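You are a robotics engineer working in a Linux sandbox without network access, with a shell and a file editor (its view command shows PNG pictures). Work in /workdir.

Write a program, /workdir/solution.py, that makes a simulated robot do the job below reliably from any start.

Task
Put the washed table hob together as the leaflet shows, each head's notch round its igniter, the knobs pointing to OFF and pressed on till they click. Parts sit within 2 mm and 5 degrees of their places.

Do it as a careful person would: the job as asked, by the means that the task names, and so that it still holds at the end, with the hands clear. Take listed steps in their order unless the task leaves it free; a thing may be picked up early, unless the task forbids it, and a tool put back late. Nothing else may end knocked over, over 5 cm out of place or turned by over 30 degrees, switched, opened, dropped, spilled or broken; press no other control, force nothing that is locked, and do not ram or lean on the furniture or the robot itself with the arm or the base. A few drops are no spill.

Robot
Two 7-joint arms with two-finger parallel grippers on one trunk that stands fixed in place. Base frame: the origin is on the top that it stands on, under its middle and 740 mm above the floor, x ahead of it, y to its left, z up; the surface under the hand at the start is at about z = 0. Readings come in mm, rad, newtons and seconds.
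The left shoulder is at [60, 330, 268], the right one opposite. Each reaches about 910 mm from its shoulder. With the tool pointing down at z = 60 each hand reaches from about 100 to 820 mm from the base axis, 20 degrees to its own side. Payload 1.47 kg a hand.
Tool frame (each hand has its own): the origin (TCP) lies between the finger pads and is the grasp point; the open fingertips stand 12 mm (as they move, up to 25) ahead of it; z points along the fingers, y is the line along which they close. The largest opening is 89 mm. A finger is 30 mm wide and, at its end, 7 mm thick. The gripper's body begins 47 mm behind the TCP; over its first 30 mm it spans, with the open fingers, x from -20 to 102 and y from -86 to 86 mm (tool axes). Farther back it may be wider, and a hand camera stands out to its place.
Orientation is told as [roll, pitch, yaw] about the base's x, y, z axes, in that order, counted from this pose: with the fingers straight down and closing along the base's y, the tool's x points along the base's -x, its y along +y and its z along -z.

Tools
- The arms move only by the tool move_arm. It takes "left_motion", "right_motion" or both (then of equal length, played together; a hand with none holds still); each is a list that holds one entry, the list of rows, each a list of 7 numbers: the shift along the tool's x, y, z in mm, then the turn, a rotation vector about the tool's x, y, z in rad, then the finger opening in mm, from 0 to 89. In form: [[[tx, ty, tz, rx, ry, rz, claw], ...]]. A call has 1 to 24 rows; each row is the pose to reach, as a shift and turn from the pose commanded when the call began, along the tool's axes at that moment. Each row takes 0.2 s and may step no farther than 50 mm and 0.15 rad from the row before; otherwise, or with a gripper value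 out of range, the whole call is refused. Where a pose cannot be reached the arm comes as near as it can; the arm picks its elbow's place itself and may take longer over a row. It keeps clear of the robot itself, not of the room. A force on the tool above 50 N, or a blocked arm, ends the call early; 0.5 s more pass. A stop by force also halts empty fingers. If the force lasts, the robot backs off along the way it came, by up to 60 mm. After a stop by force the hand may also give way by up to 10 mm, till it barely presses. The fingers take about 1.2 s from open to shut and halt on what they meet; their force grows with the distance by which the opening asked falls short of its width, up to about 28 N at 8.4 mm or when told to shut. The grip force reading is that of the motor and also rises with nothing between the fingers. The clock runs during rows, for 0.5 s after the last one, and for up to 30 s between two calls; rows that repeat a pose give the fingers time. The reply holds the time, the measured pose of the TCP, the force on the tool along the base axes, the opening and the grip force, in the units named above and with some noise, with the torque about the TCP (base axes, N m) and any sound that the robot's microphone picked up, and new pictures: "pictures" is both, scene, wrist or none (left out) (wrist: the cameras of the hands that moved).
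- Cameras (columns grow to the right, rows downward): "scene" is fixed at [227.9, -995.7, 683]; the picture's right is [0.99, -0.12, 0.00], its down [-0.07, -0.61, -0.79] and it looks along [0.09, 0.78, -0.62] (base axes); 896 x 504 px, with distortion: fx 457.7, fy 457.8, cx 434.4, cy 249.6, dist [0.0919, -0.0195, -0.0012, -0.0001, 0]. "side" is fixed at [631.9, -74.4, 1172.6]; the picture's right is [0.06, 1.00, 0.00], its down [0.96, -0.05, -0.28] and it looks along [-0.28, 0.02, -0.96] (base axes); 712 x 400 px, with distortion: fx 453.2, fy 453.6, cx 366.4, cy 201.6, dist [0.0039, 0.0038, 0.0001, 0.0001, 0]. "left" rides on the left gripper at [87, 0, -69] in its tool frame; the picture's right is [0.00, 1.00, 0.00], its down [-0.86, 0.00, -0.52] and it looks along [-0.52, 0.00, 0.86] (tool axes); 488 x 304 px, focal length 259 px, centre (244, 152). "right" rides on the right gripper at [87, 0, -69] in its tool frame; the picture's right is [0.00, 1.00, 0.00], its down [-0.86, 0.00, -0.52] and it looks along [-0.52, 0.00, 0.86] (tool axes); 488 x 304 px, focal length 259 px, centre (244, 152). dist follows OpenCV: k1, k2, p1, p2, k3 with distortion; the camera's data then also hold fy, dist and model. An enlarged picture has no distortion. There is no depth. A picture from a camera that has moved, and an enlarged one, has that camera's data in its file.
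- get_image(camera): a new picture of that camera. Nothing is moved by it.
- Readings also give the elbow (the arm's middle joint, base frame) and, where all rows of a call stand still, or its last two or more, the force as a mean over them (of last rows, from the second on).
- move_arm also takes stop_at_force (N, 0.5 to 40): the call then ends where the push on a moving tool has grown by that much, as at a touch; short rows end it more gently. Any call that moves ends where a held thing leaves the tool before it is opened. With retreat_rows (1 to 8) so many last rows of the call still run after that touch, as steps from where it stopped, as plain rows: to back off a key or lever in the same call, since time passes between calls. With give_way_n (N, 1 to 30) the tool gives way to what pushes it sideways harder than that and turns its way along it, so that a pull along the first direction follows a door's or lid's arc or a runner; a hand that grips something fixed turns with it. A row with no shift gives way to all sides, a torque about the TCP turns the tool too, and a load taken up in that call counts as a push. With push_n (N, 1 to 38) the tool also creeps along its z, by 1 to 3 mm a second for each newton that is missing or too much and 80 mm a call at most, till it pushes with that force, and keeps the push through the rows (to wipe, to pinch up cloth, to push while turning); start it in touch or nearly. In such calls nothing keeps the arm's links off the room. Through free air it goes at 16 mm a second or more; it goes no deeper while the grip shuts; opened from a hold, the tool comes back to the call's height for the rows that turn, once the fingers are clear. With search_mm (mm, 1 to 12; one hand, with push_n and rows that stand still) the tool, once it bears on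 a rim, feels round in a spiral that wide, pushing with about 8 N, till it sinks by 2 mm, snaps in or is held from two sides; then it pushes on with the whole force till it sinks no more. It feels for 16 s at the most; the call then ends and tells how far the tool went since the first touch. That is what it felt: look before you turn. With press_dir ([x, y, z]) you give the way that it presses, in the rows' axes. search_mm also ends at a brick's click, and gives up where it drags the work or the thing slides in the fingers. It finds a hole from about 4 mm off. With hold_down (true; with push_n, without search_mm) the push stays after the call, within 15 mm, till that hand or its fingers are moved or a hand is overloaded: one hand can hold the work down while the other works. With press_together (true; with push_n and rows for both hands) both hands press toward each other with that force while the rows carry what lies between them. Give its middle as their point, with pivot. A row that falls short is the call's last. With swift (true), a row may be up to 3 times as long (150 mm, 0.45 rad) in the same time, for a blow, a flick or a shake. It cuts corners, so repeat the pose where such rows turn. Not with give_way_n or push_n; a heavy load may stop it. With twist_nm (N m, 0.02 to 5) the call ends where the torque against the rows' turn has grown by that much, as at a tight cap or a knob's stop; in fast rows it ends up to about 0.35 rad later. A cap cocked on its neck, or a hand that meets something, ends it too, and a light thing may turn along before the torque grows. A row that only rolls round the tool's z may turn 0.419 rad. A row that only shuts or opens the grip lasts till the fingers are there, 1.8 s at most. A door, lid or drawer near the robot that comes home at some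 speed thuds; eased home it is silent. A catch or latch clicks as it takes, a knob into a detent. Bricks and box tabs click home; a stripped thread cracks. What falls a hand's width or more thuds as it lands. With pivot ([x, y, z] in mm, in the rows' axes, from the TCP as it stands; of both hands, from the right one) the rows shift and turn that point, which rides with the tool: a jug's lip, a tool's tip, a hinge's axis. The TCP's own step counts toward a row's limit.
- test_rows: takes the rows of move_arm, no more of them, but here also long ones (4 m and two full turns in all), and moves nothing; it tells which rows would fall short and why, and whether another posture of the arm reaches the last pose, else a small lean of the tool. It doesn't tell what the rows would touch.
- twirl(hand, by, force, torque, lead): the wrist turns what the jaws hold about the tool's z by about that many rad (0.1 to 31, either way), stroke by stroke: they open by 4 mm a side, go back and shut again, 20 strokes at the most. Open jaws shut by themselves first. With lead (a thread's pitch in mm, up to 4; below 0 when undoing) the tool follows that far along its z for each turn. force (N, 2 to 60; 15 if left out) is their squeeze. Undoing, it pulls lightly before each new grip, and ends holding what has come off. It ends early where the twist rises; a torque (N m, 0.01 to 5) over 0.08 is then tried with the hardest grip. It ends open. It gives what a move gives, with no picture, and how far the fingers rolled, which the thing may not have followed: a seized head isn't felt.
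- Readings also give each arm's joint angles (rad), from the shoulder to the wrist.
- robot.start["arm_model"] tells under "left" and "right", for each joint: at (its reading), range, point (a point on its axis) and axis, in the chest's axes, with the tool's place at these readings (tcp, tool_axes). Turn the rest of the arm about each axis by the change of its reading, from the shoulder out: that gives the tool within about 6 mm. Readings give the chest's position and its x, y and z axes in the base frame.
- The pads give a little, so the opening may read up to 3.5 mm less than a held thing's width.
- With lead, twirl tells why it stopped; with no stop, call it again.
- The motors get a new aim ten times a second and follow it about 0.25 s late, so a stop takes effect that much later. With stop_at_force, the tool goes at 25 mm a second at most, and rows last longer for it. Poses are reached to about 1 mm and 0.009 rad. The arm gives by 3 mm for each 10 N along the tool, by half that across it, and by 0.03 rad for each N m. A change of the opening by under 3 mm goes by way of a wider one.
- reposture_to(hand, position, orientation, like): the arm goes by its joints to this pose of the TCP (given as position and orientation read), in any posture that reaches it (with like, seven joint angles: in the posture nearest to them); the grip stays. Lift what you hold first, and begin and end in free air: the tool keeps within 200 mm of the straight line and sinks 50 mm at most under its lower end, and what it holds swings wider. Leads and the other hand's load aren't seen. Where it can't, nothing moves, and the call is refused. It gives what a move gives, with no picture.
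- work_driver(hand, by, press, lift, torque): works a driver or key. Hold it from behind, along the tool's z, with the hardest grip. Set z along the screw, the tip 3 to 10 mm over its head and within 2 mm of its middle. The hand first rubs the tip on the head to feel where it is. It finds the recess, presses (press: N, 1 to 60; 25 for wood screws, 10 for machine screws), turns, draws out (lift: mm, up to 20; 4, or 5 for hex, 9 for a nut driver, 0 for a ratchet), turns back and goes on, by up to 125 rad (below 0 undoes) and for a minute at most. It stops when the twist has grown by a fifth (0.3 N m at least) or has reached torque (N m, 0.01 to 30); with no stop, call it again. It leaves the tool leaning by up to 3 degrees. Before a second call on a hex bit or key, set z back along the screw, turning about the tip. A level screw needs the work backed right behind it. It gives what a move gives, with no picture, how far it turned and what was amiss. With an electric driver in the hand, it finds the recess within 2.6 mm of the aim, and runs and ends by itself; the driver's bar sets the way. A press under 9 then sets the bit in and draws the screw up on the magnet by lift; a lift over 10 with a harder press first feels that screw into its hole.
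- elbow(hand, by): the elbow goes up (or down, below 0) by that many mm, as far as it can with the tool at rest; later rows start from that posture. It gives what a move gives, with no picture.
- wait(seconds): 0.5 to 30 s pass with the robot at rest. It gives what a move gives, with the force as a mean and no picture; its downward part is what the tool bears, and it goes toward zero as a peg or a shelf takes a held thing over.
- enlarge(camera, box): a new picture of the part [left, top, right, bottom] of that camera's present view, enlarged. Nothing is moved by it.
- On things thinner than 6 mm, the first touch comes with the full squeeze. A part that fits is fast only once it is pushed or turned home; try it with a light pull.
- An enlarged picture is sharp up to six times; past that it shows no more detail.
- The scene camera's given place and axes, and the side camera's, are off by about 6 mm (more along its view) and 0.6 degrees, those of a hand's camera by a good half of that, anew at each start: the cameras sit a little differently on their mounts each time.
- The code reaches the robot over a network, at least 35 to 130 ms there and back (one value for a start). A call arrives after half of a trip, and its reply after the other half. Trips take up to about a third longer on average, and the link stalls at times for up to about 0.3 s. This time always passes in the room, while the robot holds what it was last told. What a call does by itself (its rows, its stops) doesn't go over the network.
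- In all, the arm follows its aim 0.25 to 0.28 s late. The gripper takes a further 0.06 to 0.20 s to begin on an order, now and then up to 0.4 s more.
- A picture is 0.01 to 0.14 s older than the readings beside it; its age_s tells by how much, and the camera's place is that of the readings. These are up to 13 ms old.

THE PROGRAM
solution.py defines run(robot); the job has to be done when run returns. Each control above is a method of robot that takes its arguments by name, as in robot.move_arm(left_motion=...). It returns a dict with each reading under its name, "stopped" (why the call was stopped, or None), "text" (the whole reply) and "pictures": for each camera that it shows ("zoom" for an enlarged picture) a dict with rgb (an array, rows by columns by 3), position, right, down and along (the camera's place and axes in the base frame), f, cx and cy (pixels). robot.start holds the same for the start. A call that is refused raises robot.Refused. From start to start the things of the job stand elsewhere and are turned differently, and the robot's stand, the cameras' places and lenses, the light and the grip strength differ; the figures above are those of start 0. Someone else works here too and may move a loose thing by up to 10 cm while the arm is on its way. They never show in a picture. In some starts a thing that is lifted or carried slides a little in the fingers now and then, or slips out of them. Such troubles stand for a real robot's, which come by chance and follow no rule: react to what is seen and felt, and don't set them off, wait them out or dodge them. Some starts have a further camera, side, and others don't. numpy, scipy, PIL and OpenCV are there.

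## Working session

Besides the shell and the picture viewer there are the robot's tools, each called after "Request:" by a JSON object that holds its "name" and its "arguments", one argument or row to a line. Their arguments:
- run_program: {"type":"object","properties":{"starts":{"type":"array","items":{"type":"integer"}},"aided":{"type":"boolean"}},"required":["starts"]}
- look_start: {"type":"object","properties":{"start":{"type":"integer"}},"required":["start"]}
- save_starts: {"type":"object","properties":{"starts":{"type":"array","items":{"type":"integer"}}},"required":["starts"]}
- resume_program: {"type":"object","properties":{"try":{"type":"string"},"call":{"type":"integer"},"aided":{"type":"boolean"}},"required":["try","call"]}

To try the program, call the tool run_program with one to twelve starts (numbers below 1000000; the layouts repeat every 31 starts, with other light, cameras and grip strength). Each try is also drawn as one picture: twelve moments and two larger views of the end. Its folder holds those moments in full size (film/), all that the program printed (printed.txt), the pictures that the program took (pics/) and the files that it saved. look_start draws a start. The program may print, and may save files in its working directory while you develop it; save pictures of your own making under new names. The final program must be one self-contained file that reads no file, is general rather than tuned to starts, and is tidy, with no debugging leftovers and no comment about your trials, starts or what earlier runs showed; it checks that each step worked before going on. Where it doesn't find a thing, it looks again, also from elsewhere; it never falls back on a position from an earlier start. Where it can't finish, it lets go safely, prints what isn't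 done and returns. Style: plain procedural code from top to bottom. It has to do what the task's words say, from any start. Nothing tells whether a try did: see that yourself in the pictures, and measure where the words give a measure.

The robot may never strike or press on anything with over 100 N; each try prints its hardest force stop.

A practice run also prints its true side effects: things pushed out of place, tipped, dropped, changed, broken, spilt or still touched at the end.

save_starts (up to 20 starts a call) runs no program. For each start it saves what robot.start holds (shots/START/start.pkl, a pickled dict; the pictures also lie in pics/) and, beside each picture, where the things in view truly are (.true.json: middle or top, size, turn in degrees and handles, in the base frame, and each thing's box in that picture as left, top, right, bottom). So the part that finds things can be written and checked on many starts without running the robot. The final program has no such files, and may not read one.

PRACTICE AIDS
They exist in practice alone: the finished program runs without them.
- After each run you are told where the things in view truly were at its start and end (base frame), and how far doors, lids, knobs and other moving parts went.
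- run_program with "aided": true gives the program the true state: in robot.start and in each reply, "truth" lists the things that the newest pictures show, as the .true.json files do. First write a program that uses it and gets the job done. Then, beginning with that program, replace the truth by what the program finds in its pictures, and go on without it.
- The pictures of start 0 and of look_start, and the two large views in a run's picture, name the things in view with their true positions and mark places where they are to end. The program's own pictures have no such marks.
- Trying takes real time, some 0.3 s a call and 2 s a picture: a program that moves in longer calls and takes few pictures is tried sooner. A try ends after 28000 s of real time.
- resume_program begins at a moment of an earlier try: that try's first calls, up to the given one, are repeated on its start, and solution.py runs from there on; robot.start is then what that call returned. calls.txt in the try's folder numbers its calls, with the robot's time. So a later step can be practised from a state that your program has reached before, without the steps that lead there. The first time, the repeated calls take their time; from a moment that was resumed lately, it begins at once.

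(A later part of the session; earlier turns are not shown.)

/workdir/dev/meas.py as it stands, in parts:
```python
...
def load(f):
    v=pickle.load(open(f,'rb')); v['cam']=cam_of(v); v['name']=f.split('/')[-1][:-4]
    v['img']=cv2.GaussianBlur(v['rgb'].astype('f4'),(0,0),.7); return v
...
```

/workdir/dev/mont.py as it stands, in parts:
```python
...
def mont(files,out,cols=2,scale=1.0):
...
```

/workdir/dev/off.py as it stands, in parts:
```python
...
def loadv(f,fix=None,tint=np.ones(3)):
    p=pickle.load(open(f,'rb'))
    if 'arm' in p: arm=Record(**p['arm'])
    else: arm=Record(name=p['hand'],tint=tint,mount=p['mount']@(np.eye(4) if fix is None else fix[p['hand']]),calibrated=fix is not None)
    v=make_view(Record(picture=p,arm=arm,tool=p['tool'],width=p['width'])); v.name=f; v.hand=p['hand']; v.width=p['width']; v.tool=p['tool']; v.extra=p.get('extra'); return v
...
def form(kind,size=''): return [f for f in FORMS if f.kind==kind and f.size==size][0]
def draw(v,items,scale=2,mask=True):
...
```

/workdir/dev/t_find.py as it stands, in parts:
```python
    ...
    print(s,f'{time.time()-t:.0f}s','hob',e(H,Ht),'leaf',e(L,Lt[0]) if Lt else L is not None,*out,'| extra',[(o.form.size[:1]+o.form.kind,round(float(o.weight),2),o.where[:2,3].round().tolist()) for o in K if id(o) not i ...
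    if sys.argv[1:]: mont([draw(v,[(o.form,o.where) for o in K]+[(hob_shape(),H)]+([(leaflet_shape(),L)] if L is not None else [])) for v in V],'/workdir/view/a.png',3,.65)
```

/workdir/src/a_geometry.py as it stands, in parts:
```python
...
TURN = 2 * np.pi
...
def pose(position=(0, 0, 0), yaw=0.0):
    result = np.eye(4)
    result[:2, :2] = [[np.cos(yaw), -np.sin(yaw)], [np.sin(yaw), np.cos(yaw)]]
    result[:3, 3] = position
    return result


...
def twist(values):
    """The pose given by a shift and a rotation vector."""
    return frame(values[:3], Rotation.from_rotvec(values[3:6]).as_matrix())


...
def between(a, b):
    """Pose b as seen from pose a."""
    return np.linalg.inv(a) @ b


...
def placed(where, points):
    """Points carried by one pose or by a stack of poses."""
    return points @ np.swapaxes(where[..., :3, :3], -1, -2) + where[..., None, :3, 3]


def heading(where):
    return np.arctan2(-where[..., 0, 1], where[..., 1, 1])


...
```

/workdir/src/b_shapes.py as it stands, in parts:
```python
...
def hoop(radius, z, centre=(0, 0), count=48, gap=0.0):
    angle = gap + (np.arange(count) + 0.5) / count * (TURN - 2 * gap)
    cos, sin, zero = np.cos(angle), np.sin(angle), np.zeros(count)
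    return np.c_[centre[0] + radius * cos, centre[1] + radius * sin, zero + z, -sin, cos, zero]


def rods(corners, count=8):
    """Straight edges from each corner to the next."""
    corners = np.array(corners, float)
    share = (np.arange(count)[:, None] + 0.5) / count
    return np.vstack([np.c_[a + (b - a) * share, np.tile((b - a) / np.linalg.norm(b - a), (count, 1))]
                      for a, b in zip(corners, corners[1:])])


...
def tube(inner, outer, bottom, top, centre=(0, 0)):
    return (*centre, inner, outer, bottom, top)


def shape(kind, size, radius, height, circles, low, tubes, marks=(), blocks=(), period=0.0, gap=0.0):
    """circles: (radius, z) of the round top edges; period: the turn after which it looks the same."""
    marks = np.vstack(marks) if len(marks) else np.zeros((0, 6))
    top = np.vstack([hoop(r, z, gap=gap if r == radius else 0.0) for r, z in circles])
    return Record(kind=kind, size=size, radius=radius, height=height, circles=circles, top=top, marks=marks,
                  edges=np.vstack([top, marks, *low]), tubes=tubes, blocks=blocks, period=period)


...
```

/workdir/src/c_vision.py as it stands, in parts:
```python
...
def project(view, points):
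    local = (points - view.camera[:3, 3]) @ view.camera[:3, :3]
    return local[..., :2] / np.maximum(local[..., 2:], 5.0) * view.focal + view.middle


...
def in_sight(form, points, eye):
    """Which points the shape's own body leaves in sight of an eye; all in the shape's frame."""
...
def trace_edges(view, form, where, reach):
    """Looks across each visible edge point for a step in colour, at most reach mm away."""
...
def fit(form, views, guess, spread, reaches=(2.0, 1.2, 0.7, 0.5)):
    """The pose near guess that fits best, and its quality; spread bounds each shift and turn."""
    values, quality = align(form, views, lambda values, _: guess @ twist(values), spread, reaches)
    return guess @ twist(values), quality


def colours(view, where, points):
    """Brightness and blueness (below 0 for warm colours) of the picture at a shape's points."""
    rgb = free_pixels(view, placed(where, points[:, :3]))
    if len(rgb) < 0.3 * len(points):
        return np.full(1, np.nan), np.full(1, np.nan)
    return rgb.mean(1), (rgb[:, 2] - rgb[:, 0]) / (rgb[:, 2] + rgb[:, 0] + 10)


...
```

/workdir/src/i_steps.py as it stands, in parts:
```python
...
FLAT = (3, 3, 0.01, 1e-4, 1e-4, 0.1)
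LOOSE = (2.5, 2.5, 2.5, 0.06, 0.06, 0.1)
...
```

```bash
cd /workdir; ls runs; cat runs/011_start0/log.txt; cat runs/011_start3/log.txt | cut -c1-220; cat dev/pk.py dev/mont.py
```

```text
003_start1
004_start0
005_start0
006_start0
007_start0
008_start0
008_start1
008_start10
008_start11
008_start2
008_start3
008_start4
008_start5
008_start6
008_start7
008_start8
008_start9
009_start0
010_start0
011_start0
011_start1
011_start3
011_start7
  53.9 adjust ['left'] 4 q0.74 (276.4,-84.5,0.0 y-1.9 t0.0) [-1.0 3.1 -5.1 |-0.2 0.2 0.2]
  75.8 adjust ['right'] 4 q0.93 (276.5,-84.5,0.0 y-1.9 t0.0) [-1.4 -2.1 0.1 |0.1 -0.3 -0.4]
  75.8 adjust ['left', 'right'] 16 q0.83 (276.5,-84.5,0.0 y-1.8 t0.0) [-0.5 2.6 -5.1 |-0.3 0.1 0.2] [-1.9 -2.0 -0.1 |0.1 -0.1 -0.4]
  75.8 survey True hob (276.5,-84.5,0.0 y-1.8 t0.0) leaflet (664.0,-228.0,0.0 y9.0 t0.0) Ldish(257,232) Sdish(211,-298) Lhead(220,-600) Shead(428,360) Lring(327,387) Sring(275,-445) Lcap(524,-576) Scap(216,364) Lsupport(417,-390) Ssupport(442,187) knob(612,-525) knob(674,127)
  75.8 == Ldish (256.9,231.7,-0.0 y-0.0 t0.0)
  75.8  plan right final cost0.1 w4 (197.7,231.7,28.7 y-90.0 t0.0) roll194-> (133.4,-49.9,90.7 y-91.8 t0.0) roll193
  90.4   standing s031.pkl q0.92 (255.6,232.3,-0.0 y-1.5 t0.0) vs guess [-1.3 0.6 -0.0 |0.0 -0.0 -1.4]
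 100.0   pick True w 3.9
 100.0   carry rows 11 top 138
 102.8   held s032.pkl q0.87 w 3.9 slide(tool) [-0.3 -0.9 1.3 |-0.1 0.0 -0.0]
 109.0   lowered short -0.8 xy err [0.  0.5] F [-0.3 -0.5  1.3] w 3.9
 112.5   seated s033.pkl q0.83 (192.5,-50.9,61.5 y-1.8 t0.2) vs guess [-0.0 0.9 -0.5 |-0.1 -0.2 -0.0]
 112.5 == Sdish (211.1,-298.4,-0.0 y0.0 t0.0)
 118.3  plan left final cost0.5 w4 (254.5,-273.3,28.7 y120.0 t0.0) roll192-> (395.9,-14.8,90.7 y148.2 t0.0) roll194
 128.7   standing s034.pkl q0.90 (210.6,-298.8,-0.0 y0.7 t0.0) vs guess [-0.5 -0.4 -0.0 |0.0 -0.0 0.7]
 137.5   pick True w 5.4
 137.5   carry rows 13 top 137
 140.7   held s035.pkl q0.76 w 5.4 slide(tool) [-0.5 -0.4 0.3 |0.4 0.1 -0.0]
 145.1   lowered short -0.4 xy err [-0.3 -0.4] F [-0.5  1.   0.3] w 5.4
 148.7   seated s036.pkl q0.70 (368.9,-58.0,60.3 y28.2 t0.2) vs guess [-0.7 -0.2 -1.7 |0.2 0.0 -0.0]
 148.7 == Lhead (219.6,-600.1,-0.0 y-80.5 t0.0)
 156.0  plan right final cost1.4 w56 (219.6,-600.1,31.2 y129.5 t0.0) roll189-> (192.5,-51.8,94.8 y118.2 t0.0) roll54
 158.4   standing s037.pkl q0.76 (220.2,-599.5,-0.0 y-80.4 t0.0) vs guess [-0.6 0.8 -0.0 |0.0 -0.0 0.1]
 167.8   pick True w 55.5
 167.8   carry rows 23 top 140
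 173.0   held s038.pkl q0.84 w 55.5 slide(tool) [-0.0 -0.2 1.1 |-0.4 0.1 90.0]
 179.5   lowered short 4.7 xy err [0.5 0.4] F [-0.6  0.3  1.4] w 55.5
 196.7   press 9 {'search_mm': 3} moved [ 1.2 -0.1 -0.7] F [1.34 0.64 7.02]
 200.6   seated s039.pkl q0.89 (192.7,-52.6,66.2 y1.8 t9.4) vs guess [0.8 0.2 2.6 |-7.1 -7.8 93.4]
 206.1  plan left final cost0.8 w56 (192.5,-47.5,97.0 y-178.2 t9.4) roll251-> (192.5,-51.8,94.8 y88.2 t0.0) roll159
 213.2   seated s040.pkl q0.75 (192.8,-52.4,66.3 y2.2 t8.9) vs guess [0.0 0.1 0.1 |0.5 0.2 0.4]
 221.6   pick True w 56.0
 221.6   carry rows 14 top 140
 225.0   held s041.pkl q0.76 w 56.0 slide(tool) [0.6 0.3 -1.7 |-0.3 -0.6 -1.9]
 232.2   lowered short -0.0 xy err [ 0.1 -0.3] F [ 0.3 -0.1 -0.5] w 56.0
 235.8   seated s042.pkl q0.62 (192.4,-50.9,62.4 y-94.0 t1.0) vs guess [-0.9 -0.1 -1.2 |-0.7 0.7 -2.1]
 235.8 == Shead (427.7,359.7,0.0 y-144.3 t0.0)
 235.8  plan left final cost1.7 w45 (427.7,359.7,32.9 y80.7 t0.0) roll76-> (369.4,-57.5,96.5 y133.2 t0.0) roll185
 240.1   standing s043.pkl q0.71 (427.4,358.5,0.0 y-144.2 t0.0) vs guess [1.0 0.8 0.0 |0.0 -0.0 0.1]
 248.3   pick True w 44.4
 248.3   carry rows 17 top 142
 252.5   held s044.pkl q0.68 w 44.4 slide(tool) [-0.2 -0.3 -0.2 |1.4 -0.6 2.9]
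 257.0   lowered short -0.1 xy err [0.4 0.2] F [0.6 0.6 1.3] w 44.4
 260.5   seated s045.pkl q0.77 (369.8,-57.0,63.0 y-89.5 t0.2) vs guess [-0.5 0.3 -0.6 |-0.1 0.1 2.3]
 260.5 == Lring (327.0,387.4,-0.0 y0.0 t0.0)
 260.5  plan left final cost0.1 w54 (327.0,387.4,24.3 y-180.0 t0.0) roll168-> (192.5,-51.8,106.9 y103.2 t0.0) roll174
 265.4   standing s046.pkl q0.73 (326.5,386.6,-0.0 y0.5 t0.0) vs guess [-0.4 -0.9 -0.0 |0.0 0.0 0.5]
 274.6   pick True w 53.6
 274.6   carry rows 20 top 152
 279.3   held s047.pkl q0.70 w 53.6 slide(tool) [-0.5 0.2 0.7 |-0.1 -0.7 -0.0]
 286.6   lowered short -1.3 xy err [ 0.1 -0.7] F [0.  0.5 0.3] w 53.6
 289.9   seated s048.pkl q0.79 (192.4,-52.2,81.3 y-76.8 t1.0) vs guess [0.4 -0.2 -1.3 |-0.3 1.0 0.0]
 289.9 == Sring (274.6,-444.9,-0.0 y0.0 t0.0)
 297.5  plan right final cost0.4 w43 (274.6,-444.9,25.8 y150.0 t0.0) roll178-> (369.4,-57.5,108.4 y-136.8 t0.0) roll182
 300.3   standing s049.pkl q0.99 (274.4,-444.4,-0.0 y1.7 t0.0) vs guess [-0.2 0.5 -0.0 |0.0 0.0 1.7]
 308.6   pick True w 42.6
 308.6   carry rows 18 top 153
 312.7   held s050.pkl q0.91 w 42.6 slide(tool) [-0.4 -0.3 0.2 |0.1 -0.2 0.0]
 320.1   lowered short -0.9 xy err [0.1 0.3] F [ 0.3 -1.1  0.5] w 42.6
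 323.6   seated s051.pkl q0.95 (369.3,-57.3,82.0 y73.2 t0.4) vs guess [0.1 0.2 -0.6 |-0.1 0.4 0.0]
 323.6 == Lcap (524.5,-575.7,0.0 y0.0 t0.0)
 323.6  plan right final cost0.1 w56 (524.5,-575.7,28.3 y165.0 t0.0) roll193-> (192.5,-51.8,117.0 y-106.8 t0.0) roll189
 329.0   standing s052.pkl q0.96 (524.6,-575.5,-0.0 y-0.8 t0.0) vs guess [0.1 0.2 -0.0 |-0.0 0.0 -0.8]
 337.4   pick True w 55.4
 337.4   carry rows 28 top 162
 344.2   held s053.pkl q0.98 w 55.4 slide(tool) [-0.4 -0.2 -0.5 |-0.1 -0.5 -0.0]
 351.6   lowered short -1.1 xy err [ 0.6 -0.2] F [-0.4  0.5 -0.8] w 55.4
 355.1   seated s054.pkl q0.99 None vs guess [-0.1 -0.6 -0.6 |0.3 0.7 -1.9]
 473.8   look_for False near [193. -52.  88.] None
 478.6 END press:Lhead Lhead:2picks search:Lcap Lcap:1picks:FAILED
  54.4 adjust ['left'] 4 q0.79 (256.4,107.6,0.0 y1.4 t0.0) [-0.9 4.6 -1.7 |-0.1 0.1 0.1]
  75.9 adjust ['right'] 4 q0.79 (256.5,107.7,0.0 y1.4 t0.0) [2.6 2.0 -2.5 |-0.4 -0.4 -0.1]
  75.9 adjust ['left', 'right'] 16 q0.78 (256.4,107.7,0.0 y1.4 t0.0) [-0.6 4.7 -1.6 |-0.0 -0.0 -0.0] [2.4 2.9 -2.8 |-0.1 -0.4 -0.2]
  75.9 survey True hob (256.4,107.7,0.0 y1.4 t0.0) leaflet (640.0,108.0,0.0 y3.0 t0.0) Ldish(207,449) Sdish(246,-225) Lhead(142,-86) Shead(193,573) Lring(380,494) Sring(80,-243) Lcap(319,-387) Scap(470,334) Lsupport(488,
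  75.9 == Ldish (206.8,448.9,-0.0 y0.1 t0.0)
  94.2  plan left final cost0.5 w4 (264.1,433.7,28.7 y-104.9 t0.0) roll228-> (120.2,104.7,90.7 y121.4 t0.0) roll196
  97.1   standing s031.pkl q0.81 (205.4,445.8,-0.0 y1.1 t0.0) vs guess [-1.4 -3.1 0.0 |0.0 0.0 1.0]
 107.7   pick True w 4.6
 107.7   carry rows 20 top 136
 112.3   held s032.pkl q0.84 w 4.6 slide(tool) [-2.0 0.7 0.8 |-0.8 -0.2 0.0]
 119.6   lowered short 0.1 xy err [0.6 0.8] F [-0.6 -0.5  0.4] w 4.6
 123.0   seated s033.pkl q0.77 (171.6,136.0,61.1 y-133.6 t0.2) vs guess [-1.0 0.3 -0.9 |0.1 0.2 -0.0]
 123.0 == Sdish (245.8,-225.4,-0.0 y-0.0 t0.0)
 123.0  plan left final cost0.0 w4 (289.3,-200.3,28.7 y120.0 t0.0) roll187-> (359.4,188.8,90.7 y166.4 t0.0) roll192
 126.5   standing s034.pkl q0.91 None vs guess [-1.1 -0.4 -0.0 |-0.0 -0.0 -5.8]
 140.2   look_for True near [ 246. -225.   -0.] (245.7,-224.7,-0.0 y1.6 t0.0)
 140.2  plan right final cost0.2 w4 (231.3,-176.6,28.7 y-163.4 t0.0) roll155-> (333.5,188.2,90.7 y-163.6 t0.0) roll134
 143.7   standing s036.pkl q0.89 (245.2,-225.5,-0.0 y0.8 t0.0) vs guess [-0.5 -0.7 0.0 |0.0 -0.0 -0.9]
 152.5   pick True w 4.7
 152.5   carry rows 16 top 136
 156.4   held s037.pkl q0.73 w 4.7 slide(tool) [-0.4 -0.5 0.8 |0.4 0.4 -0.0]
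 163.0   lowered short 0.1 xy err [0.4 0.1] F [-0.3 -0.9  0.5] w 4.7
 166.6   seated s038.pkl q0.77 (348.3,140.3,61.1 y1.4 t0.3) vs guess [0.6 0.3 -0.9 |-0.3 -0.1 -0.0]
 166.6 == Lhead (142.2,-86.1,-0.0 y-35.3 t0.0)
 176.1    unreachable left (142.2,-86.1,31.2 y99.7 t0.0) left hand would fall short: row 10, 11 (row 10: joint 2, 7 at its end (1 is at the shoulder); short by 17.0 mm and 0.82 rad; another posture of the arm reaches the
 176.1  plan left final cost1.3 w56 (143.3,-87.3,33.1 y129.7 t10.0) roll206-> (170.3,134.0,96.7 y76.4 t10.0) roll144
 184.2   standing s039.pkl q0.73 (140.1,-86.8,-0.0 y-34.6 t0.0) vs guess [-1.3 -1.8 -0.0 |-0.0 -0.0 0.7]
 194.6   pick True w 56.1
 194.6   carry rows 13 top 142
 197.8   held s040.pkl q0.73 w 55.7 slide(tool) [0.3 0.4 -1.4 |-17.5 -0.2 -96.4]
 206.2   lowered short 7.5 xy err [0.  0.2] F [-1.2  0.6  0.1] w 55.7
 215.8    ! left (168.1,139.0,98.4 y-22.5 t12.1) w 55.7 F [-0.88  0.7   7.06] stopped in row 8 (left hand): it sank and bears again, or is held from two sides; the commanded pose is now th {}
 215.8   press 9 {'search_mm': 3} moved [-1.2  2.8 -4.6] F [-0.88  0.7   7.06]
 219.3   seated s041.pkl q0.71 (170.4,135.5,67.1 y167.8 t9.2) vs guess [0.1 -0.3 3.5 |9.0 -5.4 -103.2]
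 219.3  plan left final cost1.6 w56 (169.6,140.4,97.9 y2.9 t9.2) roll58-> (170.7,135.6,94.8 y106.4 t0.0) roll167
 221.5   seated s042.pkl q0.64 (170.2,135.9,67.2 y167.6 t7.9) vs guess [0.2 -0.4 0.1 |-1.1 -0.4 -0.2]
 232.9   pick True w 56.0
 232.9   carry rows 15 top 140
 236.5   held s043.pkl q0.74 w 56.0 slide(tool) [0.7 -0.3 -0.3 |1.5 -1.6 109.3]
 242.3   lowered short 6.5 xy err [ 1.  -1.3] F [-1.   1.4  0.5] w 56.0
 250.5    ! left (171.0,138.3,97.8 y-143.5 t3.2) w 56.0 F [0.2  2.14 6.8 ] stopped in row 8 (left hand): it sank and bears again, or is held from two sides; the commanded pose is now th {}
 250.5   press 9 {'search_mm': 3} moved [ 0.2  3.7 -3.2] F [0.2  2.14 6.8 ]
 254.1   seated s044.pkl q0.75 (171.4,135.4,66.4 y22.1 t8.7) vs guess [0.2 0.7 2.8 |-6.7 -7.7 110.3]
 254.1  plan left final cost1.0 w56 (171.7,140.4,99.2 y-173.1 t12.2) roll233-> (170.3,134.0,96.7 y76.4 t10.0) roll144
 256.5   seated s045.pkl q0.68 (170.7,135.3,66.5 y22.5 t9.0) vs guess [-0.7 0.1 0.1 |-0.2 0.8 0.4]
 266.0   pick True w 55.9
 266.0   carry rows 16 top 142
 269.9   held s046.pkl q0.75 w 55.9 slide(tool) [-0.7 0.3 -1.8 |-17.1 -0.7 -96.2]
 275.4   lowered short 7.5 xy err [ 1.6 -0.8] F [ 0.  -0.1 -1.1] w 55.9
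 283.7    ! left (168.8,138.5,99.3 y-21.6 t10.2) w 55.9 F [-1.72  1.81  7.15] stopped in row 8 (left hand): it sank and bears again, or is held from two sides; the commanded pose is now th {}
 283.7   press 9 {'search_mm': 3} moved [-1.7  3.1 -3. ] F [-1.72  1.81  7.15]
 287.2   seated s047.pkl q0.68 (169.9,135.8,67.8 y172.9 t8.9) vs guess [-0.3 -0.8 4.2 |5.3 -8.6 -98.4]
 287.2  plan left final cost1.2 w56 (171.2,140.5,98.6 y8.1 t8.9) roll59-> (170.7,135.6,94.8 y106.4 t0.0) roll167
 289.4   seated s048.pkl q0.69 (169.8,136.1,67.4 y172.6 t8.2) vs guess [0.1 -0.3 -0.4 |-0.7 0.2 -0.3]
 299.8   pick True w 55.9
 299.8   carry rows 14 top 140
 303.3   held s049.pkl q0.70 w 55.9 slide(tool) [-0.4 -0.3 0.2 |0.9 -2.1 107.9]
 311.0   lowered short 7.6 xy err [0.2 1.1] F [-1.3 -0.4  0.6] w 55.9
 328.2   press 9 {'search_mm': 3} moved [ 0.   0.  -4.4] F [-0.45 -0.06  6.69]
 332.0   seated s050.pkl q0.78 (171.4,134.9,66.9 y24.2 t9.0) vs guess [0.7 0.7 3.3 |-6.3 -8.6 112.4]
 332.0  plan left final cost1.1 w56 (171.1,140.0,99.7 y-171.0 t11.9) roll235-> (170.3,134.0,96.7 y76.4 t10.0) roll144
 334.3   seated s051.pkl q0.69 (170.4,134.9,66.6 y25.8 t9.0) vs guess [-1.0 0.5 -0.3 |0.3 1.3 1.6]
 343.8   pick True w 55.7
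 343.8   carry rows 16 top 142
 347.7   held s052.pkl q0.75 w 55.7 slide(tool) [1.3 0.4 -2.0 |-18.1 -0.7 -98.4]
 356.1   lowered short 7.9 xy err [0.7 0.7] F [ 0.  -0.1 -1. ] w 55.7
 370.1    ! left (169.5,138.1,98.8 y-23.7 t10.0) w 55.7 F [ 0.31 -0.24  7.  ] stopped in row 8 (left hand): it sank and bears again, or is held from two sides; the commanded pose is now th {}
 370.1   press 9 {'search_mm': 3} moved [-2.1  1.9 -4.1] F [ 0.31 -0.24  7.  ]
 373.6   seated s053.pkl q0.69 (169.5,135.8,67.8 y164.9 t9.6) vs guess [-0.2 -1.2 4.2 |6.8 -8.8 -106.2]
 373.6  plan left final cost1.4 w56 (170.8,140.8,98.6 y0.1 t9.6) roll51-> (170.7,135.6,94.8 y106.4 t0.0) roll167
 375.6   seated s054.pkl q0.63 (169.7,136.4,67.3 y166.6 t7.5) vs guess [-0.0 -0.7 -0.4 |-2.0 0.4 1.7]
 384.0   pick True w 56.0
 384.0   carry rows 15 top 140
 387.7   held s055.pkl q0.76 w 56.0 slide(tool) [-0.4 -0.5 -0.3 |2.4 -2.1 107.5]
 396.4   lowered short 7.1 xy err [0.7 1.1] F [-0.2 -0.3 -0.6] w 56.0
 401.9    ! left (172.0,139.5,98.5 y-145.4 t3.8) w 56.0 F [0.57 1.18 6.36] stopped in row 8 (left hand): it sank and bears again, or is held from two sides; the commanded pose is now th {}
 401.9   press 9 {'search_mm': 3} moved [ 0.5  1.6 -3.1] F [0.57 1.18 6.36]
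 405.5   seated s056.pkl q0.76 (171.0,135.9,66.6 y18.4 t8.5) vs guess [-0.4 0.3 3.0 |-5.9 -7.9 106.7]
 405.5  plan left final cost1.0 w56 (171.1,140.7,99.4 y-176.7 t11.3) roll230-> (170.3,134.0,96.7 y76.4 t10.0) roll144
 407.8   seated s057.pkl q0.70 (170.7,135.7,66.5 y19.4 t9.0) vs guess [-0.4 -0.1 -0.1 |-0.5 0.7 1.0]
 416.3   pick True w 56.2
 416.3   carry rows 15 top 142
 419.9   held s058.pkl q0.77 w 56.2 slide(tool) [0.4 0.3 -0.6 |-16.4 -0.8 -93.1]
 428.2   lowered short 7.9 xy err [ 0.2 -0. ] F [0.  0.9 0.3] w 56.2
 445.4   press 9 {'search_mm': 3} moved [-1.3  2.7 -4.2] F [-0.8   1.24  7.09]
 449.9   seated s059.pkl q0.69 (169.0,136.4,68.5 y171.5 t9.3) vs guess [-0.8 -1.7 4.9 |5.2 -9.2 -99.8]
 449.9  plan left final cost1.2 w56 (170.7,141.1,99.3 y6.7 t9.3) roll57-> (170.7,135.6,94.8 y106.4 t0.0) roll167
 452.2   seated s060.pkl q0.65 (169.7,136.9,67.2 y173.6 t7.6) vs guess [-0.7 -0.9 -1.2 |-1.6 0.7 2.1]
 463.8   pick True w 56.0
 463.8   carry rows 14 top 140
 467.2   held s061.pkl q0.71 w 56.0 slide(tool) [0.9 -0.5 -0.3 |2.4 -2.8 109.3]
 476.1   lowered short 6.4 xy err [ 0.8 -0.5] F [-0.6 -0.2  0. ] w 56.0
 488.8    ! left (168.8,138.2,96.7 y-142.2 t5.1) w 56.0 F [0.9  1.06 7.01] stopped in row 8 (left hand): it sank and bears again, or is held from two sides; the commanded pose is now th {}
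 488.8   press 9 {'search_mm': 3} moved [-1.4  2.8 -4.2] F [0.9  1.06 7.01]
 492.3   seated s062.pkl q0.77 (170.7,136.0,66.4 y23.4 t8.6) vs guess [-0.4 -0.0 2.8 |-8.3 -5.9 111.6]
 497.8 END search:Sdish press:Lhead press:Lhead press:Lhead press:Lhead press:Lhead press:Lhead press:Lhead press:Lhead Lhead:8picks:FAILED
import sys,pickle,cv2,os
sys.path.insert(0,'/workdir/dev')
from mont import mont
ims=[]
for f in sys.argv[4:]:
    im=pickle.load(open(f,'rb'))['rgb'][:,:,::-1].copy(); cv2.putText(im,os.path.basename(f)[:-4],(2,12),0,.45,(0,255,0)); ims.append(im)
mont(ims,sys.argv[1],int(sys.argv[2]),float(sys.argv[3]))
import sys,cv2,numpy as np
def mont(files,out,cols=2,scale=1.0):
    ims=[cv2.imread(f) if isinstance(f,str) else f for f in files]
    ims=[cv2.resize(i,None,fx=scale,fy=scale,interpolation=cv2.INTER_CUBIC if scale>1 else cv2.INTER_AREA) for i in ims]
    h=max(i.shape[0] for i in ims);w=max(i.shape[1] for i in ims)
    rows=(len(ims)+cols-1)//cols
    M=np.zeros((rows*h,cols*w,3),np.uint8)
    for k,i in enumerate(ims):
        M[(k//cols)*h:(k//cols)*h+i.shape[0],(k%cols)*w:(k%cols)*w+i.shape[1]]=i
    cv2.imwrite(out,M)
if __name__=='__main__':
    mont(sys.argv[4:],sys.argv[1],int(sys.argv[2]),float(sys.argv[3]))
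```

View /workdir/start0/pics/000_scene.png

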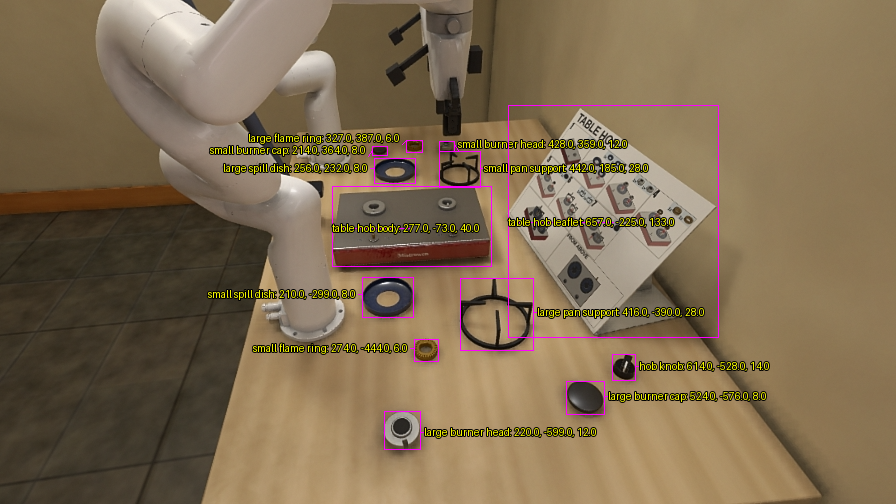

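```bash
cd /workdir/dev; cat > t_show.py <<'E'
from off import *
ims=[]
for f in sys.argv[3:]:
    v=loadv(f); e=v.extra
    im=draw(v,[(form(e['kind'],e['size']),e['fit'])] if e else [],1)
    cv2.putText(im,f.split('/')[-2][4:]+' '+f.split('/')[-1][:-4]+(f" {e['tag']} q{e['q']:.2f}" if e else ''),(2,12),0,.45,(0,255,255)); ims.append(im)
mont(ims,'/workdir/view/'+sys.argv[1]+'.png',int(sys.argv[2]),1.0)
E
R=/workdir/runs; python3 t_show.py a 3 $R/011_start0/s038.pkl $R/011_start0/s041.pkl $R/011_start0/s044.pkl $R/011_start3/s040.pkl $R/011_start3/s043.pkl $R/011_start3/s039.pkl $R/011_start0/s042.pkl $R/011_start0/s045.pkl $R/011_start0/s039.pkl; python3 pk.py ../view/b.png 3 1 $R/011_start0/s038.pkl $R/011_start0/s041.pkl $R/011_start0/s044.pkl $R/011_start3/s040.pkl $R/011_start3/s043.pkl $R/011_start3/s039.pkl $R/011_start0/s042.pkl $R/011_start0/s045.pkl $R/011_start0/s039.pkl
```

```text
(no output)
```

View /workdir/view/a.png

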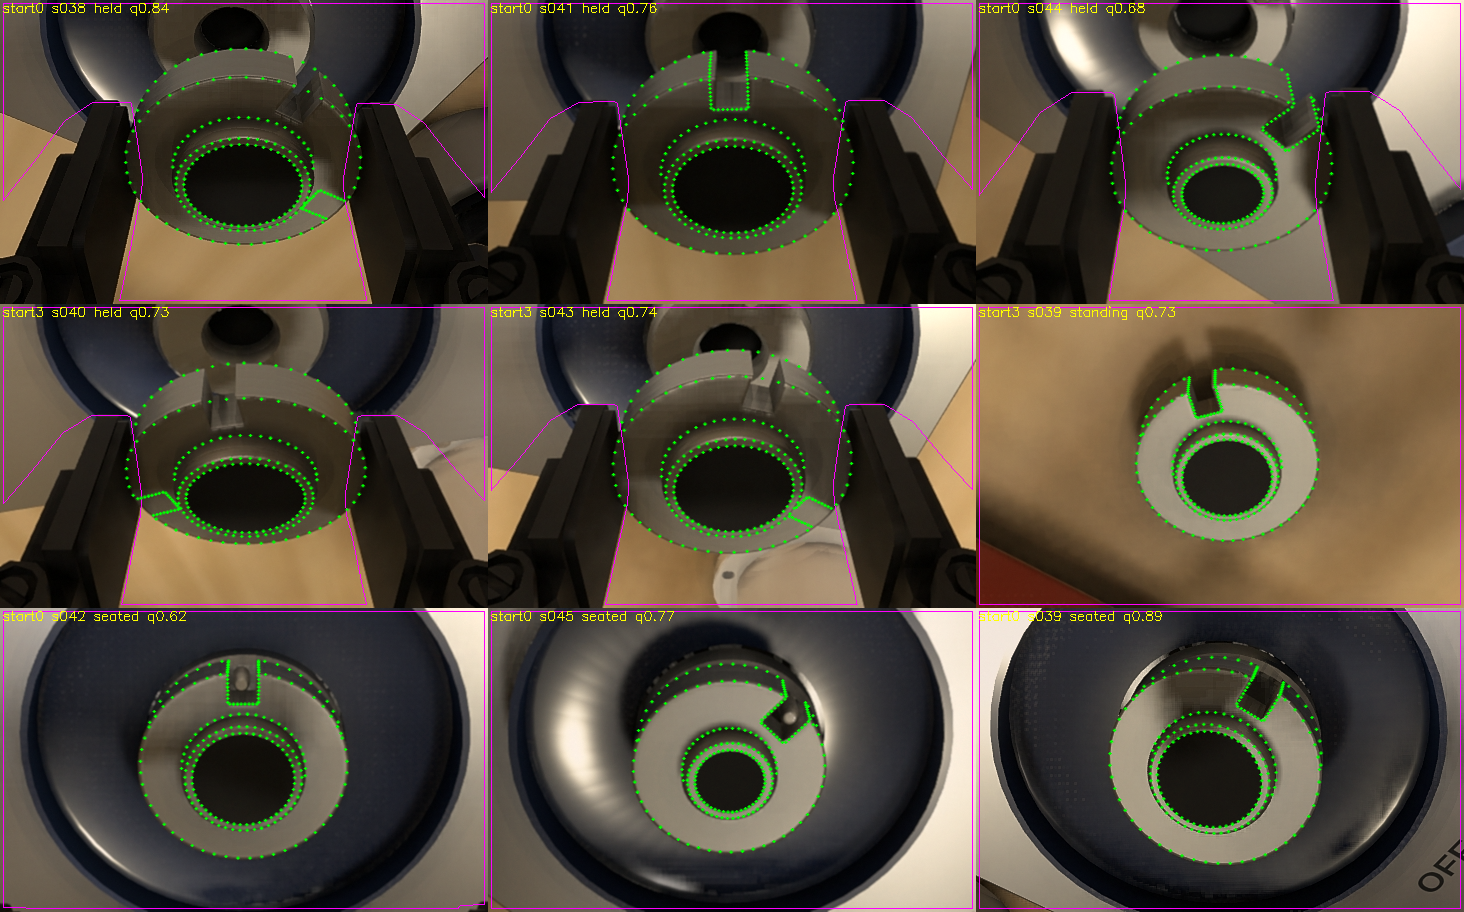

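```bash
cd /workdir/dev; cat > t_n.py <<'E'
from off import *
R='/workdir/runs/'
ims=[]
for f in ['011_start0/s038','011_start0/s041','011_start0/s044','011_start3/s040','011_start3/s043','011_start3/s046']:
    v=loadv(R+f+'.pkl'); e=v.extra; F=form(e['kind'],e['size'])
    P=e['fit']@pose(yaw=heading(between(e['fit'],e['guess'])))
    c=project(v,placed(P,np.array([[F.radius-3,0,15.]])))[0].astype(int)
    x0,y0=c[0]-60,max(c[1]-60,0)
    im=np.clip(v.colour[y0:y0+120,x0:x0+120,::-1]*2,0,255).astype('u1'); im=cv2.resize(im,None,fx=4,fy=4,interpolation=cv2.INTER_CUBIC)
    E=F.edges[in_sight(F,F.edges[:,:3],between(P,v.camera)[:3,3])]
    for q in project(v,placed(P,E[:,:3])):
        cv2.circle(im,tuple(np.round((q-(x0,y0)+.5)*4-.5).astype(int)),1,(0,255,0),-1)
    ims.append(im)
mont(ims,'/workdir/view/a.png',3,1.0)
E
python3 t_n.py
```

```text
(no output)
```

View /workdir/view/a.png

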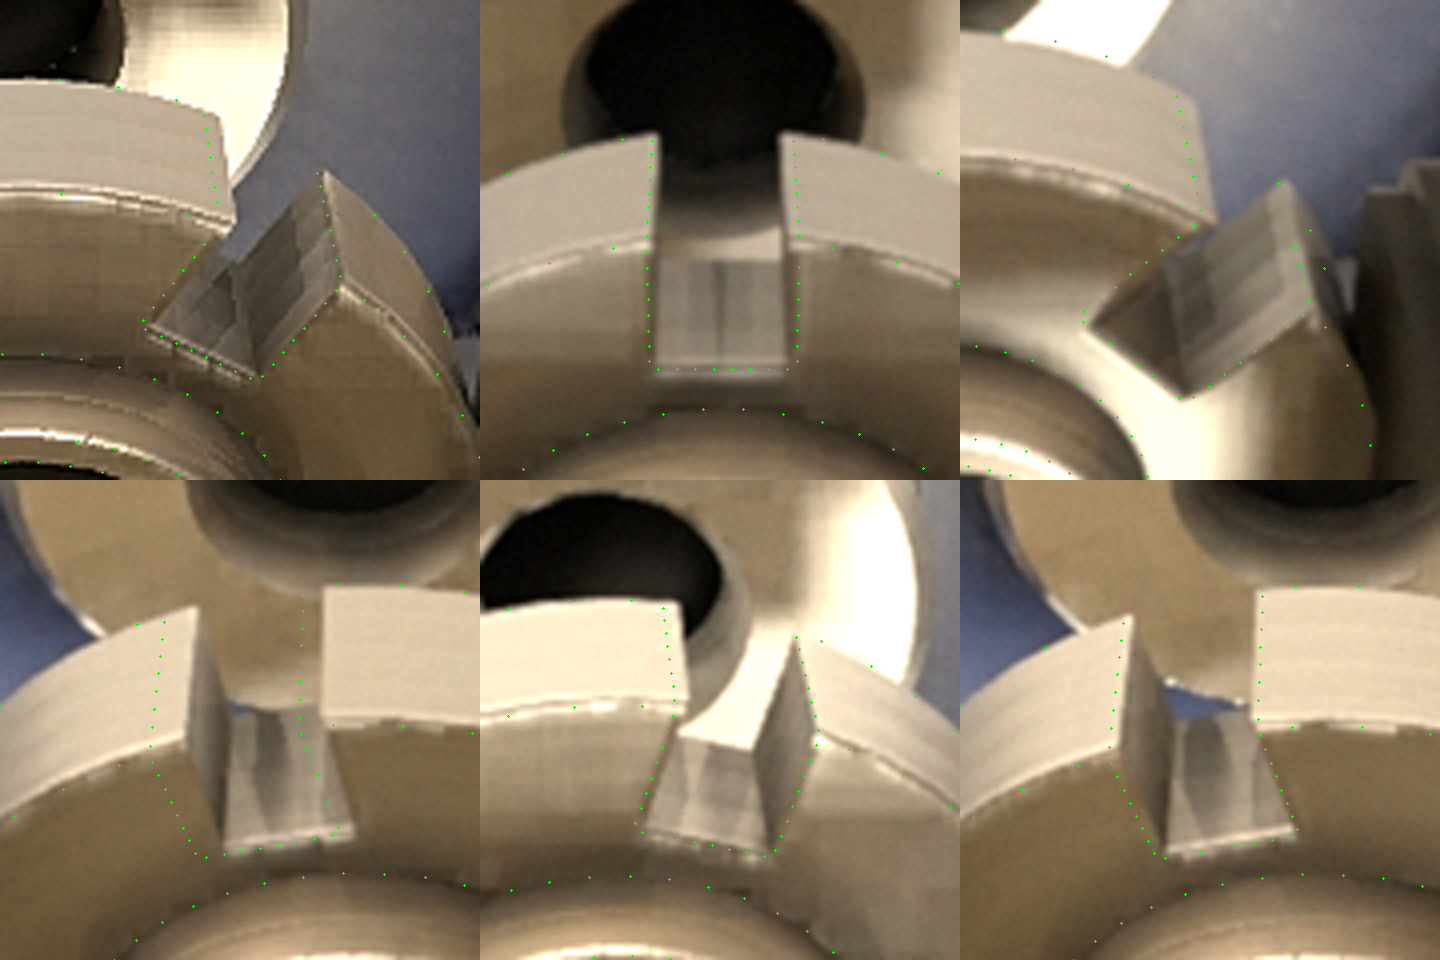

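```bash
cd /workdir/dev; cat > t_headfit.py <<'E'
from off import *
from scipy.optimize import minimize
def head_p(size,p):
    radius,boss,bore,root,half,zb,zt,ztop=p
    lip, gap = np.sqrt(radius ** 2 - half ** 2), np.arcsin(half / radius)
    notch = rods([(lip, -half, zt), (root, -half, zt), (root, half, zt), (lip, half, zt)])
    jambs = [rods([(lip, side, zt), (lip, side, zb)]) for side in (-half, half)]
    return shape("head", size, radius, 24.0, [(radius, zt), (bore, ztop)],
                 [hoop(radius, zb, gap=gap), hoop(boss, zt), hoop(boss - 1.35, ztop), *jambs],
                 [tube(-1, radius, zb, zt), tube(-1, boss - 0.3, 18, 23.3)], [notch], period=TURN, gap=gap)
V={'large':[],'small':[]}
for f in sorted(glob.glob('/workdir/runs/011_start*/s*.pkl')):
    e=pickle.load(open(f,'rb'))['extra']
    if e and e['kind']=='head': V[e['size']].append(loadv(f))
names='radius boss bore root half zb zt ztop'.split()
for size,p0 in (('large',[27.6,16.6,13.45,19.3,3.9,8.3,19,24]),('small',[22.0,10.9,7.9,13.6,3.9,8.3,19,24])):
    vs=V[size][:16]; p=np.array(p0,float); p[4]=3.6
    P=[v.extra['fit']@pose(yaw=heading(between(v.extra['fit'],v.extra['guess']))*(v.extra['tag']=='held')) for v in vs]
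    for it in range(4):
        F=head_p(size,p); res=[fit(F,[v],Q,FLAT if v.extra['tag']=='standing' else LOOSE,(1.5,1,.7,.5)) for v,Q in zip(vs,P)]; P=[r[0] for r in res]
        # linear update of the dimensions
        A=[];b=[]
        for v,Q in zip(vs,P):
            t=trace_edges(v,F,Q,0.7); idx=[np.argmin(np.linalg.norm(F.edges[:,:3]-q,axis=1)) for q in t.points]
            def m(pp,d=np.zeros(6)): return ((project(v,placed(Q@twist(d),head_p(size,pp).edges[idx,:3]))-t.targets)*t.across).sum(1)/t.scale
            m0=m(p); w=1/np.sqrt(1+(m0/.25)**2)
            J=np.array([(m(p+.05*np.eye(8)[k])-m0)/.05 for k in range(8)]).T*w[:,None]
            K=np.array([(m(p,1e-3*np.eye(6)[k])-m0)/1e-3 for k in ((0,1,5) if v.extra['tag']=='standing' else range(6))]).T*w[:,None]
            N=np.eye(len(m0))-K@np.linalg.pinv(K); A.append(N@J); b.append(N@(m0*w))
        A=np.vstack(A+[np.diag([1,1,1,1,1,1,30,3])]); b=np.r_[np.concatenate(b),np.zeros(8)]
        p=p-np.linalg.lstsq(A,b,rcond=None)[0]
        print(size,len(vs),dict(zip(names,p.round(2).tolist())),'q',np.mean([r[1] for r in res]).round(3))
E
python3 t_headfit.py
cat > t_col.py <<'E'
from off import *
for f in sorted(glob.glob('/workdir/runs/011_start*/s*.pkl')):
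    e=pickle.load(open(f,'rb'))['extra']
    if e and e['tag']!='held' and (e['kind']!='head' or not e['ok']):
        v=loadv(f); F=form(e['kind'],e['size']); r=F.radius
        body={'dish':(r-14,3),'ring':(r-4.5,12),'cap':(.7*r,14),'head':(r-5,19)}[F.kind]
        l,b=colours(v,e['fit'],hoop(*body)); print(f[-20:-4],e['tag'],F.kind,f"q{e['q']:.2f}",e['ok'],np.percentile(l,[25,50,75]).round(),np.percentile(b,[25,50,75,90]).round(2))
E
python3 t_col.py; grep -n '!' ../runs/011_start1/log.txt | cut -c1-400 | head
```

```text
large 16 {'radius': 27.58, 'boss': 16.53, 'bore': 13.27, 'root': 19.28, 'half': 3.54, 'zb': 8.3, 'zt': 19.0, 'ztop': 23.95} q 0.745
large 16 {'radius': 27.55, 'boss': 16.46, 'bore': 13.21, 'root': 19.26, 'half': 3.48, 'zb': 8.36, 'zt': 19.0, 'ztop': 23.95} q 0.837
large 16 {'radius': 27.53, 'boss': 16.43, 'bore': 13.18, 'root': 19.24, 'half': 3.46, 'zb': 8.44, 'zt': 19.0, 'ztop': 23.96} q 0.859
large 16 {'radius': 27.53, 'boss': 16.4, 'bore': 13.17, 'root': 19.22, 'half': 3.44, 'zb': 8.5, 'zt': 19.0, 'ztop': 23.97} q 0.864
small 3 {'radius': 22.04, 'boss': 10.95, 'bore': 7.77, 'root': 13.66, 'half': 3.65, 'zb': 8.37, 'zt': 19.0, 'ztop': 24.06} q 0.684
small 3 {'radius': 22.06, 'boss': 10.97, 'bore': 7.71, 'root': 13.69, 'half': 3.68, 'zb': 8.43, 'zt': 19.0, 'ztop': 24.07} q 0.806
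small 3 {'radius': 22.06, 'boss': 10.99, 'bore': 7.7, 'root': 13.7, 'half': 3.69, 'zb': 8.46, 'zt': 19.0, 'ztop': 24.07} q 0.799
small 3 {'radius': 22.06, 'boss': 10.99, 'bore': 7.7, 'root': 13.7, 'half': 3.71, 'zb': 8.49, 'zt': 19.0, 'ztop': 24.08} q 0.81
/011_start0/s031 standing dish q0.92 True [36. 47. 70.] [-0.01  0.02  0.06  0.09]
/011_start0/s033 seated dish q0.83 True [54. 60. 71.] [0.03 0.04 0.07 0.1 ]
/011_start0/s034 standing dish q0.90 True [30. 44. 65.] [-0.04  0.    0.09  0.11]
/011_start0/s036 seated dish q0.70 True [ 70.  95. 125.] [-0.03  0.    0.01  0.03]
/011_start0/s046 standing ring q0.73 True [121. 147. 171.] [-0.61 -0.58 -0.53 -0.5 ]
/011_start0/s048 seated ring q0.79 True [58. 69. 86.] [-0.63 -0.61 -0.6  -0.57]
/011_start0/s049 standing ring q0.99 True [ 83. 151. 164.] [-0.61 -0.55 -0.51 -0.49]
/011_start0/s051 seated ring q0.95 True [32. 58. 69.] [-0.63 -0.62 -0.57 -0.54]
/011_start0/s052 standing cap q0.96 True [29. 36. 47.] [-0.15 -0.1  -0.08 -0.07]
/011_start0/s054 seated cap q0.99 False [30. 35. 48.] [-0.13 -0.11 -0.09 -0.07]
/011_start3/s031 standing dish q0.81 True [48. 55. 74.] [-0.02 -0.01  0.02  0.07]
/011_start3/s033 seated dish q0.77 True [41. 49. 60.] [0.06 0.11 0.13 0.13]
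/011_start3/s034 standing dish q0.91 False [56. 61. 71.] [-0.03 -0.02 -0.02 -0.01]
/011_start3/s036 standing dish q0.89 True [47. 49. 55.] [0.02 0.07 0.11 0.14]
/011_start3/s038 seated dish q0.77 True [49. 54. 68.] [0.02 0.05 0.08 0.1 ]
/011_start7/s043 standing dish q0.91 True [38. 41. 54.] [-0.03  0.01  0.03  0.06]
/011_start7/s045 seated dish q0.84 False [60. 71. 91.] [-0.03 -0.02 -0.01  0.01]
1:  42.9    ! left (246.7,-175.1,181.5 y23.6 t0.2) w 89.0 F [ 0.2  0.2 -1. ] None {'left hand out of reach, approached as far as the arm can': 'row 4 (row 4: the arm would meet the other arm; short by 13.0 mm and 0.087 rad)'}
2:  43.8    ! left (247.8,-175.0,181.0 y24.5 t0.2) w 89.0 F [ 0.5  0.  -0.5] None {'left hand out of reach, approached as far as the arm can': 'row 1 (row 1: the arm would meet the other arm; short by 3.0 mm and 0.105 rad)'}
3:  44.7    ! left (247.8,-175.0,181.0 y24.5 t0.1) w 89.0 F [ 1.   0.  -0.3] None {'left hand out of reach, approached as far as the arm can': 'row 1 (row 1: the arm would meet the other arm; short by 4.0 mm and 0.14 rad)'}
4: 116.1    ! left (241.0,-173.6,179.1 y23.3 t0.4) w 89.0 F [-0.2  0.2  0.7] None {'left hand out of reach, approached as far as the arm can': 'row 4 (row 4: the arm would meet the other arm; short by 14.0 mm and 0.105 rad)'}
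5: 117.0    ! left (241.1,-172.3,179.5 y24.5 t0.3) w 89.0 F [ 0.1 -0.8  0.3] None {'left hand out of reach, approached as far as the arm can': 'row 1 (row 1: the arm would meet the other arm; short by 3.0 mm and 0.105 rad)'}
6: 117.8    ! left (240.9,-172.3,179.4 y24.5 t0.3) w 89.0 F [1.4 0.3 0.7] None {'left hand out of reach, approached as far as the arm can': 'row 1 (row 1: the arm would meet the other arm; short by 4.0 mm and 0.14 rad)'}
```

```bash
cd /workdir; ls runs/011_start1 runs/011_start1/film; head -60 runs/011_start1/calls.txt | cut -c1-200; cat runs/011_start1/log.txt | cut -c1-200 | tail -8
```

```text
runs/011_start1:
calls.txt
film
film.png
log.txt
pics
printed.txt
s001.pkl
s002.pkl
s003.pkl
s004.pkl
s005.pkl
s006.pkl
s007.pkl
s008.pkl
s009.pkl
s010.pkl
s011.pkl
s012.pkl
s013.pkl
s014.pkl
s015.pkl
s016.pkl
s017.pkl
s018.pkl
s019.pkl
s020.pkl
s021.pkl
s022.pkl
s023.pkl
s024.pkl
solution.py

runs/011_start1/film:
00_0s.png
01_15s.png
02_22s.png
03_39s.png
04_44s.png
05_62s.png
06_68s.png
07_87s.png
08_93s.png
09_106s.png
10_114s.png
11_127s.png
1 4.1 s move_arm
2 8.5 s move_arm
3 8.6 s get_image
4 11.7 s move_arm
5 11.8 s get_image
6 14.8 s move_arm
7 14.9 s get_image
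8 16.8 s move_arm
9 22.2 s move_arm
10 22.3 s get_image
11 25.3 s move_arm
12 25.4 s get_image
13 28.5 s move_arm
14 28.6 s get_image
15 33.1 s move_arm
16 38.5 s move_arm
17 41.1 s move_arm
18 41.3 s get_image
19 41.4 s enlarge
20 41.5 s enlarge
21 42.9 s move_arm
22 43.8 s move_arm
23 44.7 s move_arm
24 47.9 s move_arm
25 48.0 s get_image
26 51.7 s move_arm
27 51.8 s get_image
28 56.4 s move_arm
29 56.7 s get_image
30 62.1 s move_arm
31 64.6 s move_arm
32 64.7 s get_image
33 68.3 s move_arm
34 68.4 s get_image
35 70.5 s move_arm
36 70.6 s get_image
37 72.2 s move_arm
38 77.8 s move_arm
39 78.8 s move_arm
40 79.0 s get_image
41 82.2 s move_arm
42 82.4 s get_image
43 87.1 s move_arm
44 87.2 s get_image
45 92.6 s move_arm
46 95.1 s move_arm
47 95.2 s get_image
48 98.8 s move_arm
49 98.9 s get_image
50 101.0 s move_arm
51 101.1 s get_image
52 106.2 s move_arm
53 111.7 s move_arm
54 114.3 s move_arm
55 114.4 s get_image
56 114.5 s enlarge
57 114.6 s enlarge
58 116.1 s move_arm
59 117.0 s move_arm
60 117.8 s move_arm
  42.9    ! left (246.7,-175.1,181.5 y23.6 t0.2) w 89.0 F [ 0.2  0.2 -1. ] None {'left hand out of reach, approached as far as the arm can': 'row 4 (row 4: the arm would meet the other arm; short by 1
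  43.8    ! left (247.8,-175.0,181.0 y24.5 t0.2) w 89.0 F [ 0.5  0.  -0.5] None {'left hand out of reach, approached as far as the arm can': 'row 1 (row 1: the arm would meet the other arm; short by 3
  44.7    ! left (247.8,-175.0,181.0 y24.5 t0.1) w 89.0 F [ 1.   0.  -0.3] None {'left hand out of reach, approached as far as the arm can': 'row 1 (row 1: the arm would meet the other arm; short by 4
 116.1    ! left (241.0,-173.6,179.1 y23.3 t0.4) w 89.0 F [-0.2  0.2  0.7] None {'left hand out of reach, approached as far as the arm can': 'row 4 (row 4: the arm would meet the other arm; short by 1
 117.0    ! left (241.1,-172.3,179.5 y24.5 t0.3) w 89.0 F [ 0.1 -0.8  0.3] None {'left hand out of reach, approached as far as the arm can': 'row 1 (row 1: the arm would meet the other arm; short by 3
 117.8    ! left (240.9,-172.3,179.4 y24.5 t0.3) w 89.0 F [1.4 0.3 0.7] None {'left hand out of reach, approached as far as the arm can': 'row 1 (row 1: the arm would meet the other arm; short by 4.0 
 117.8 survey False hob None leaflet (628.0,-216.0,0.0 y0.0 t0.0) Ldish? Sdish? Lhead? Shead? Lring? Sring? Lcap? Scap? Lsupport? Ssupport? knob? knob?
 126.9 END
```

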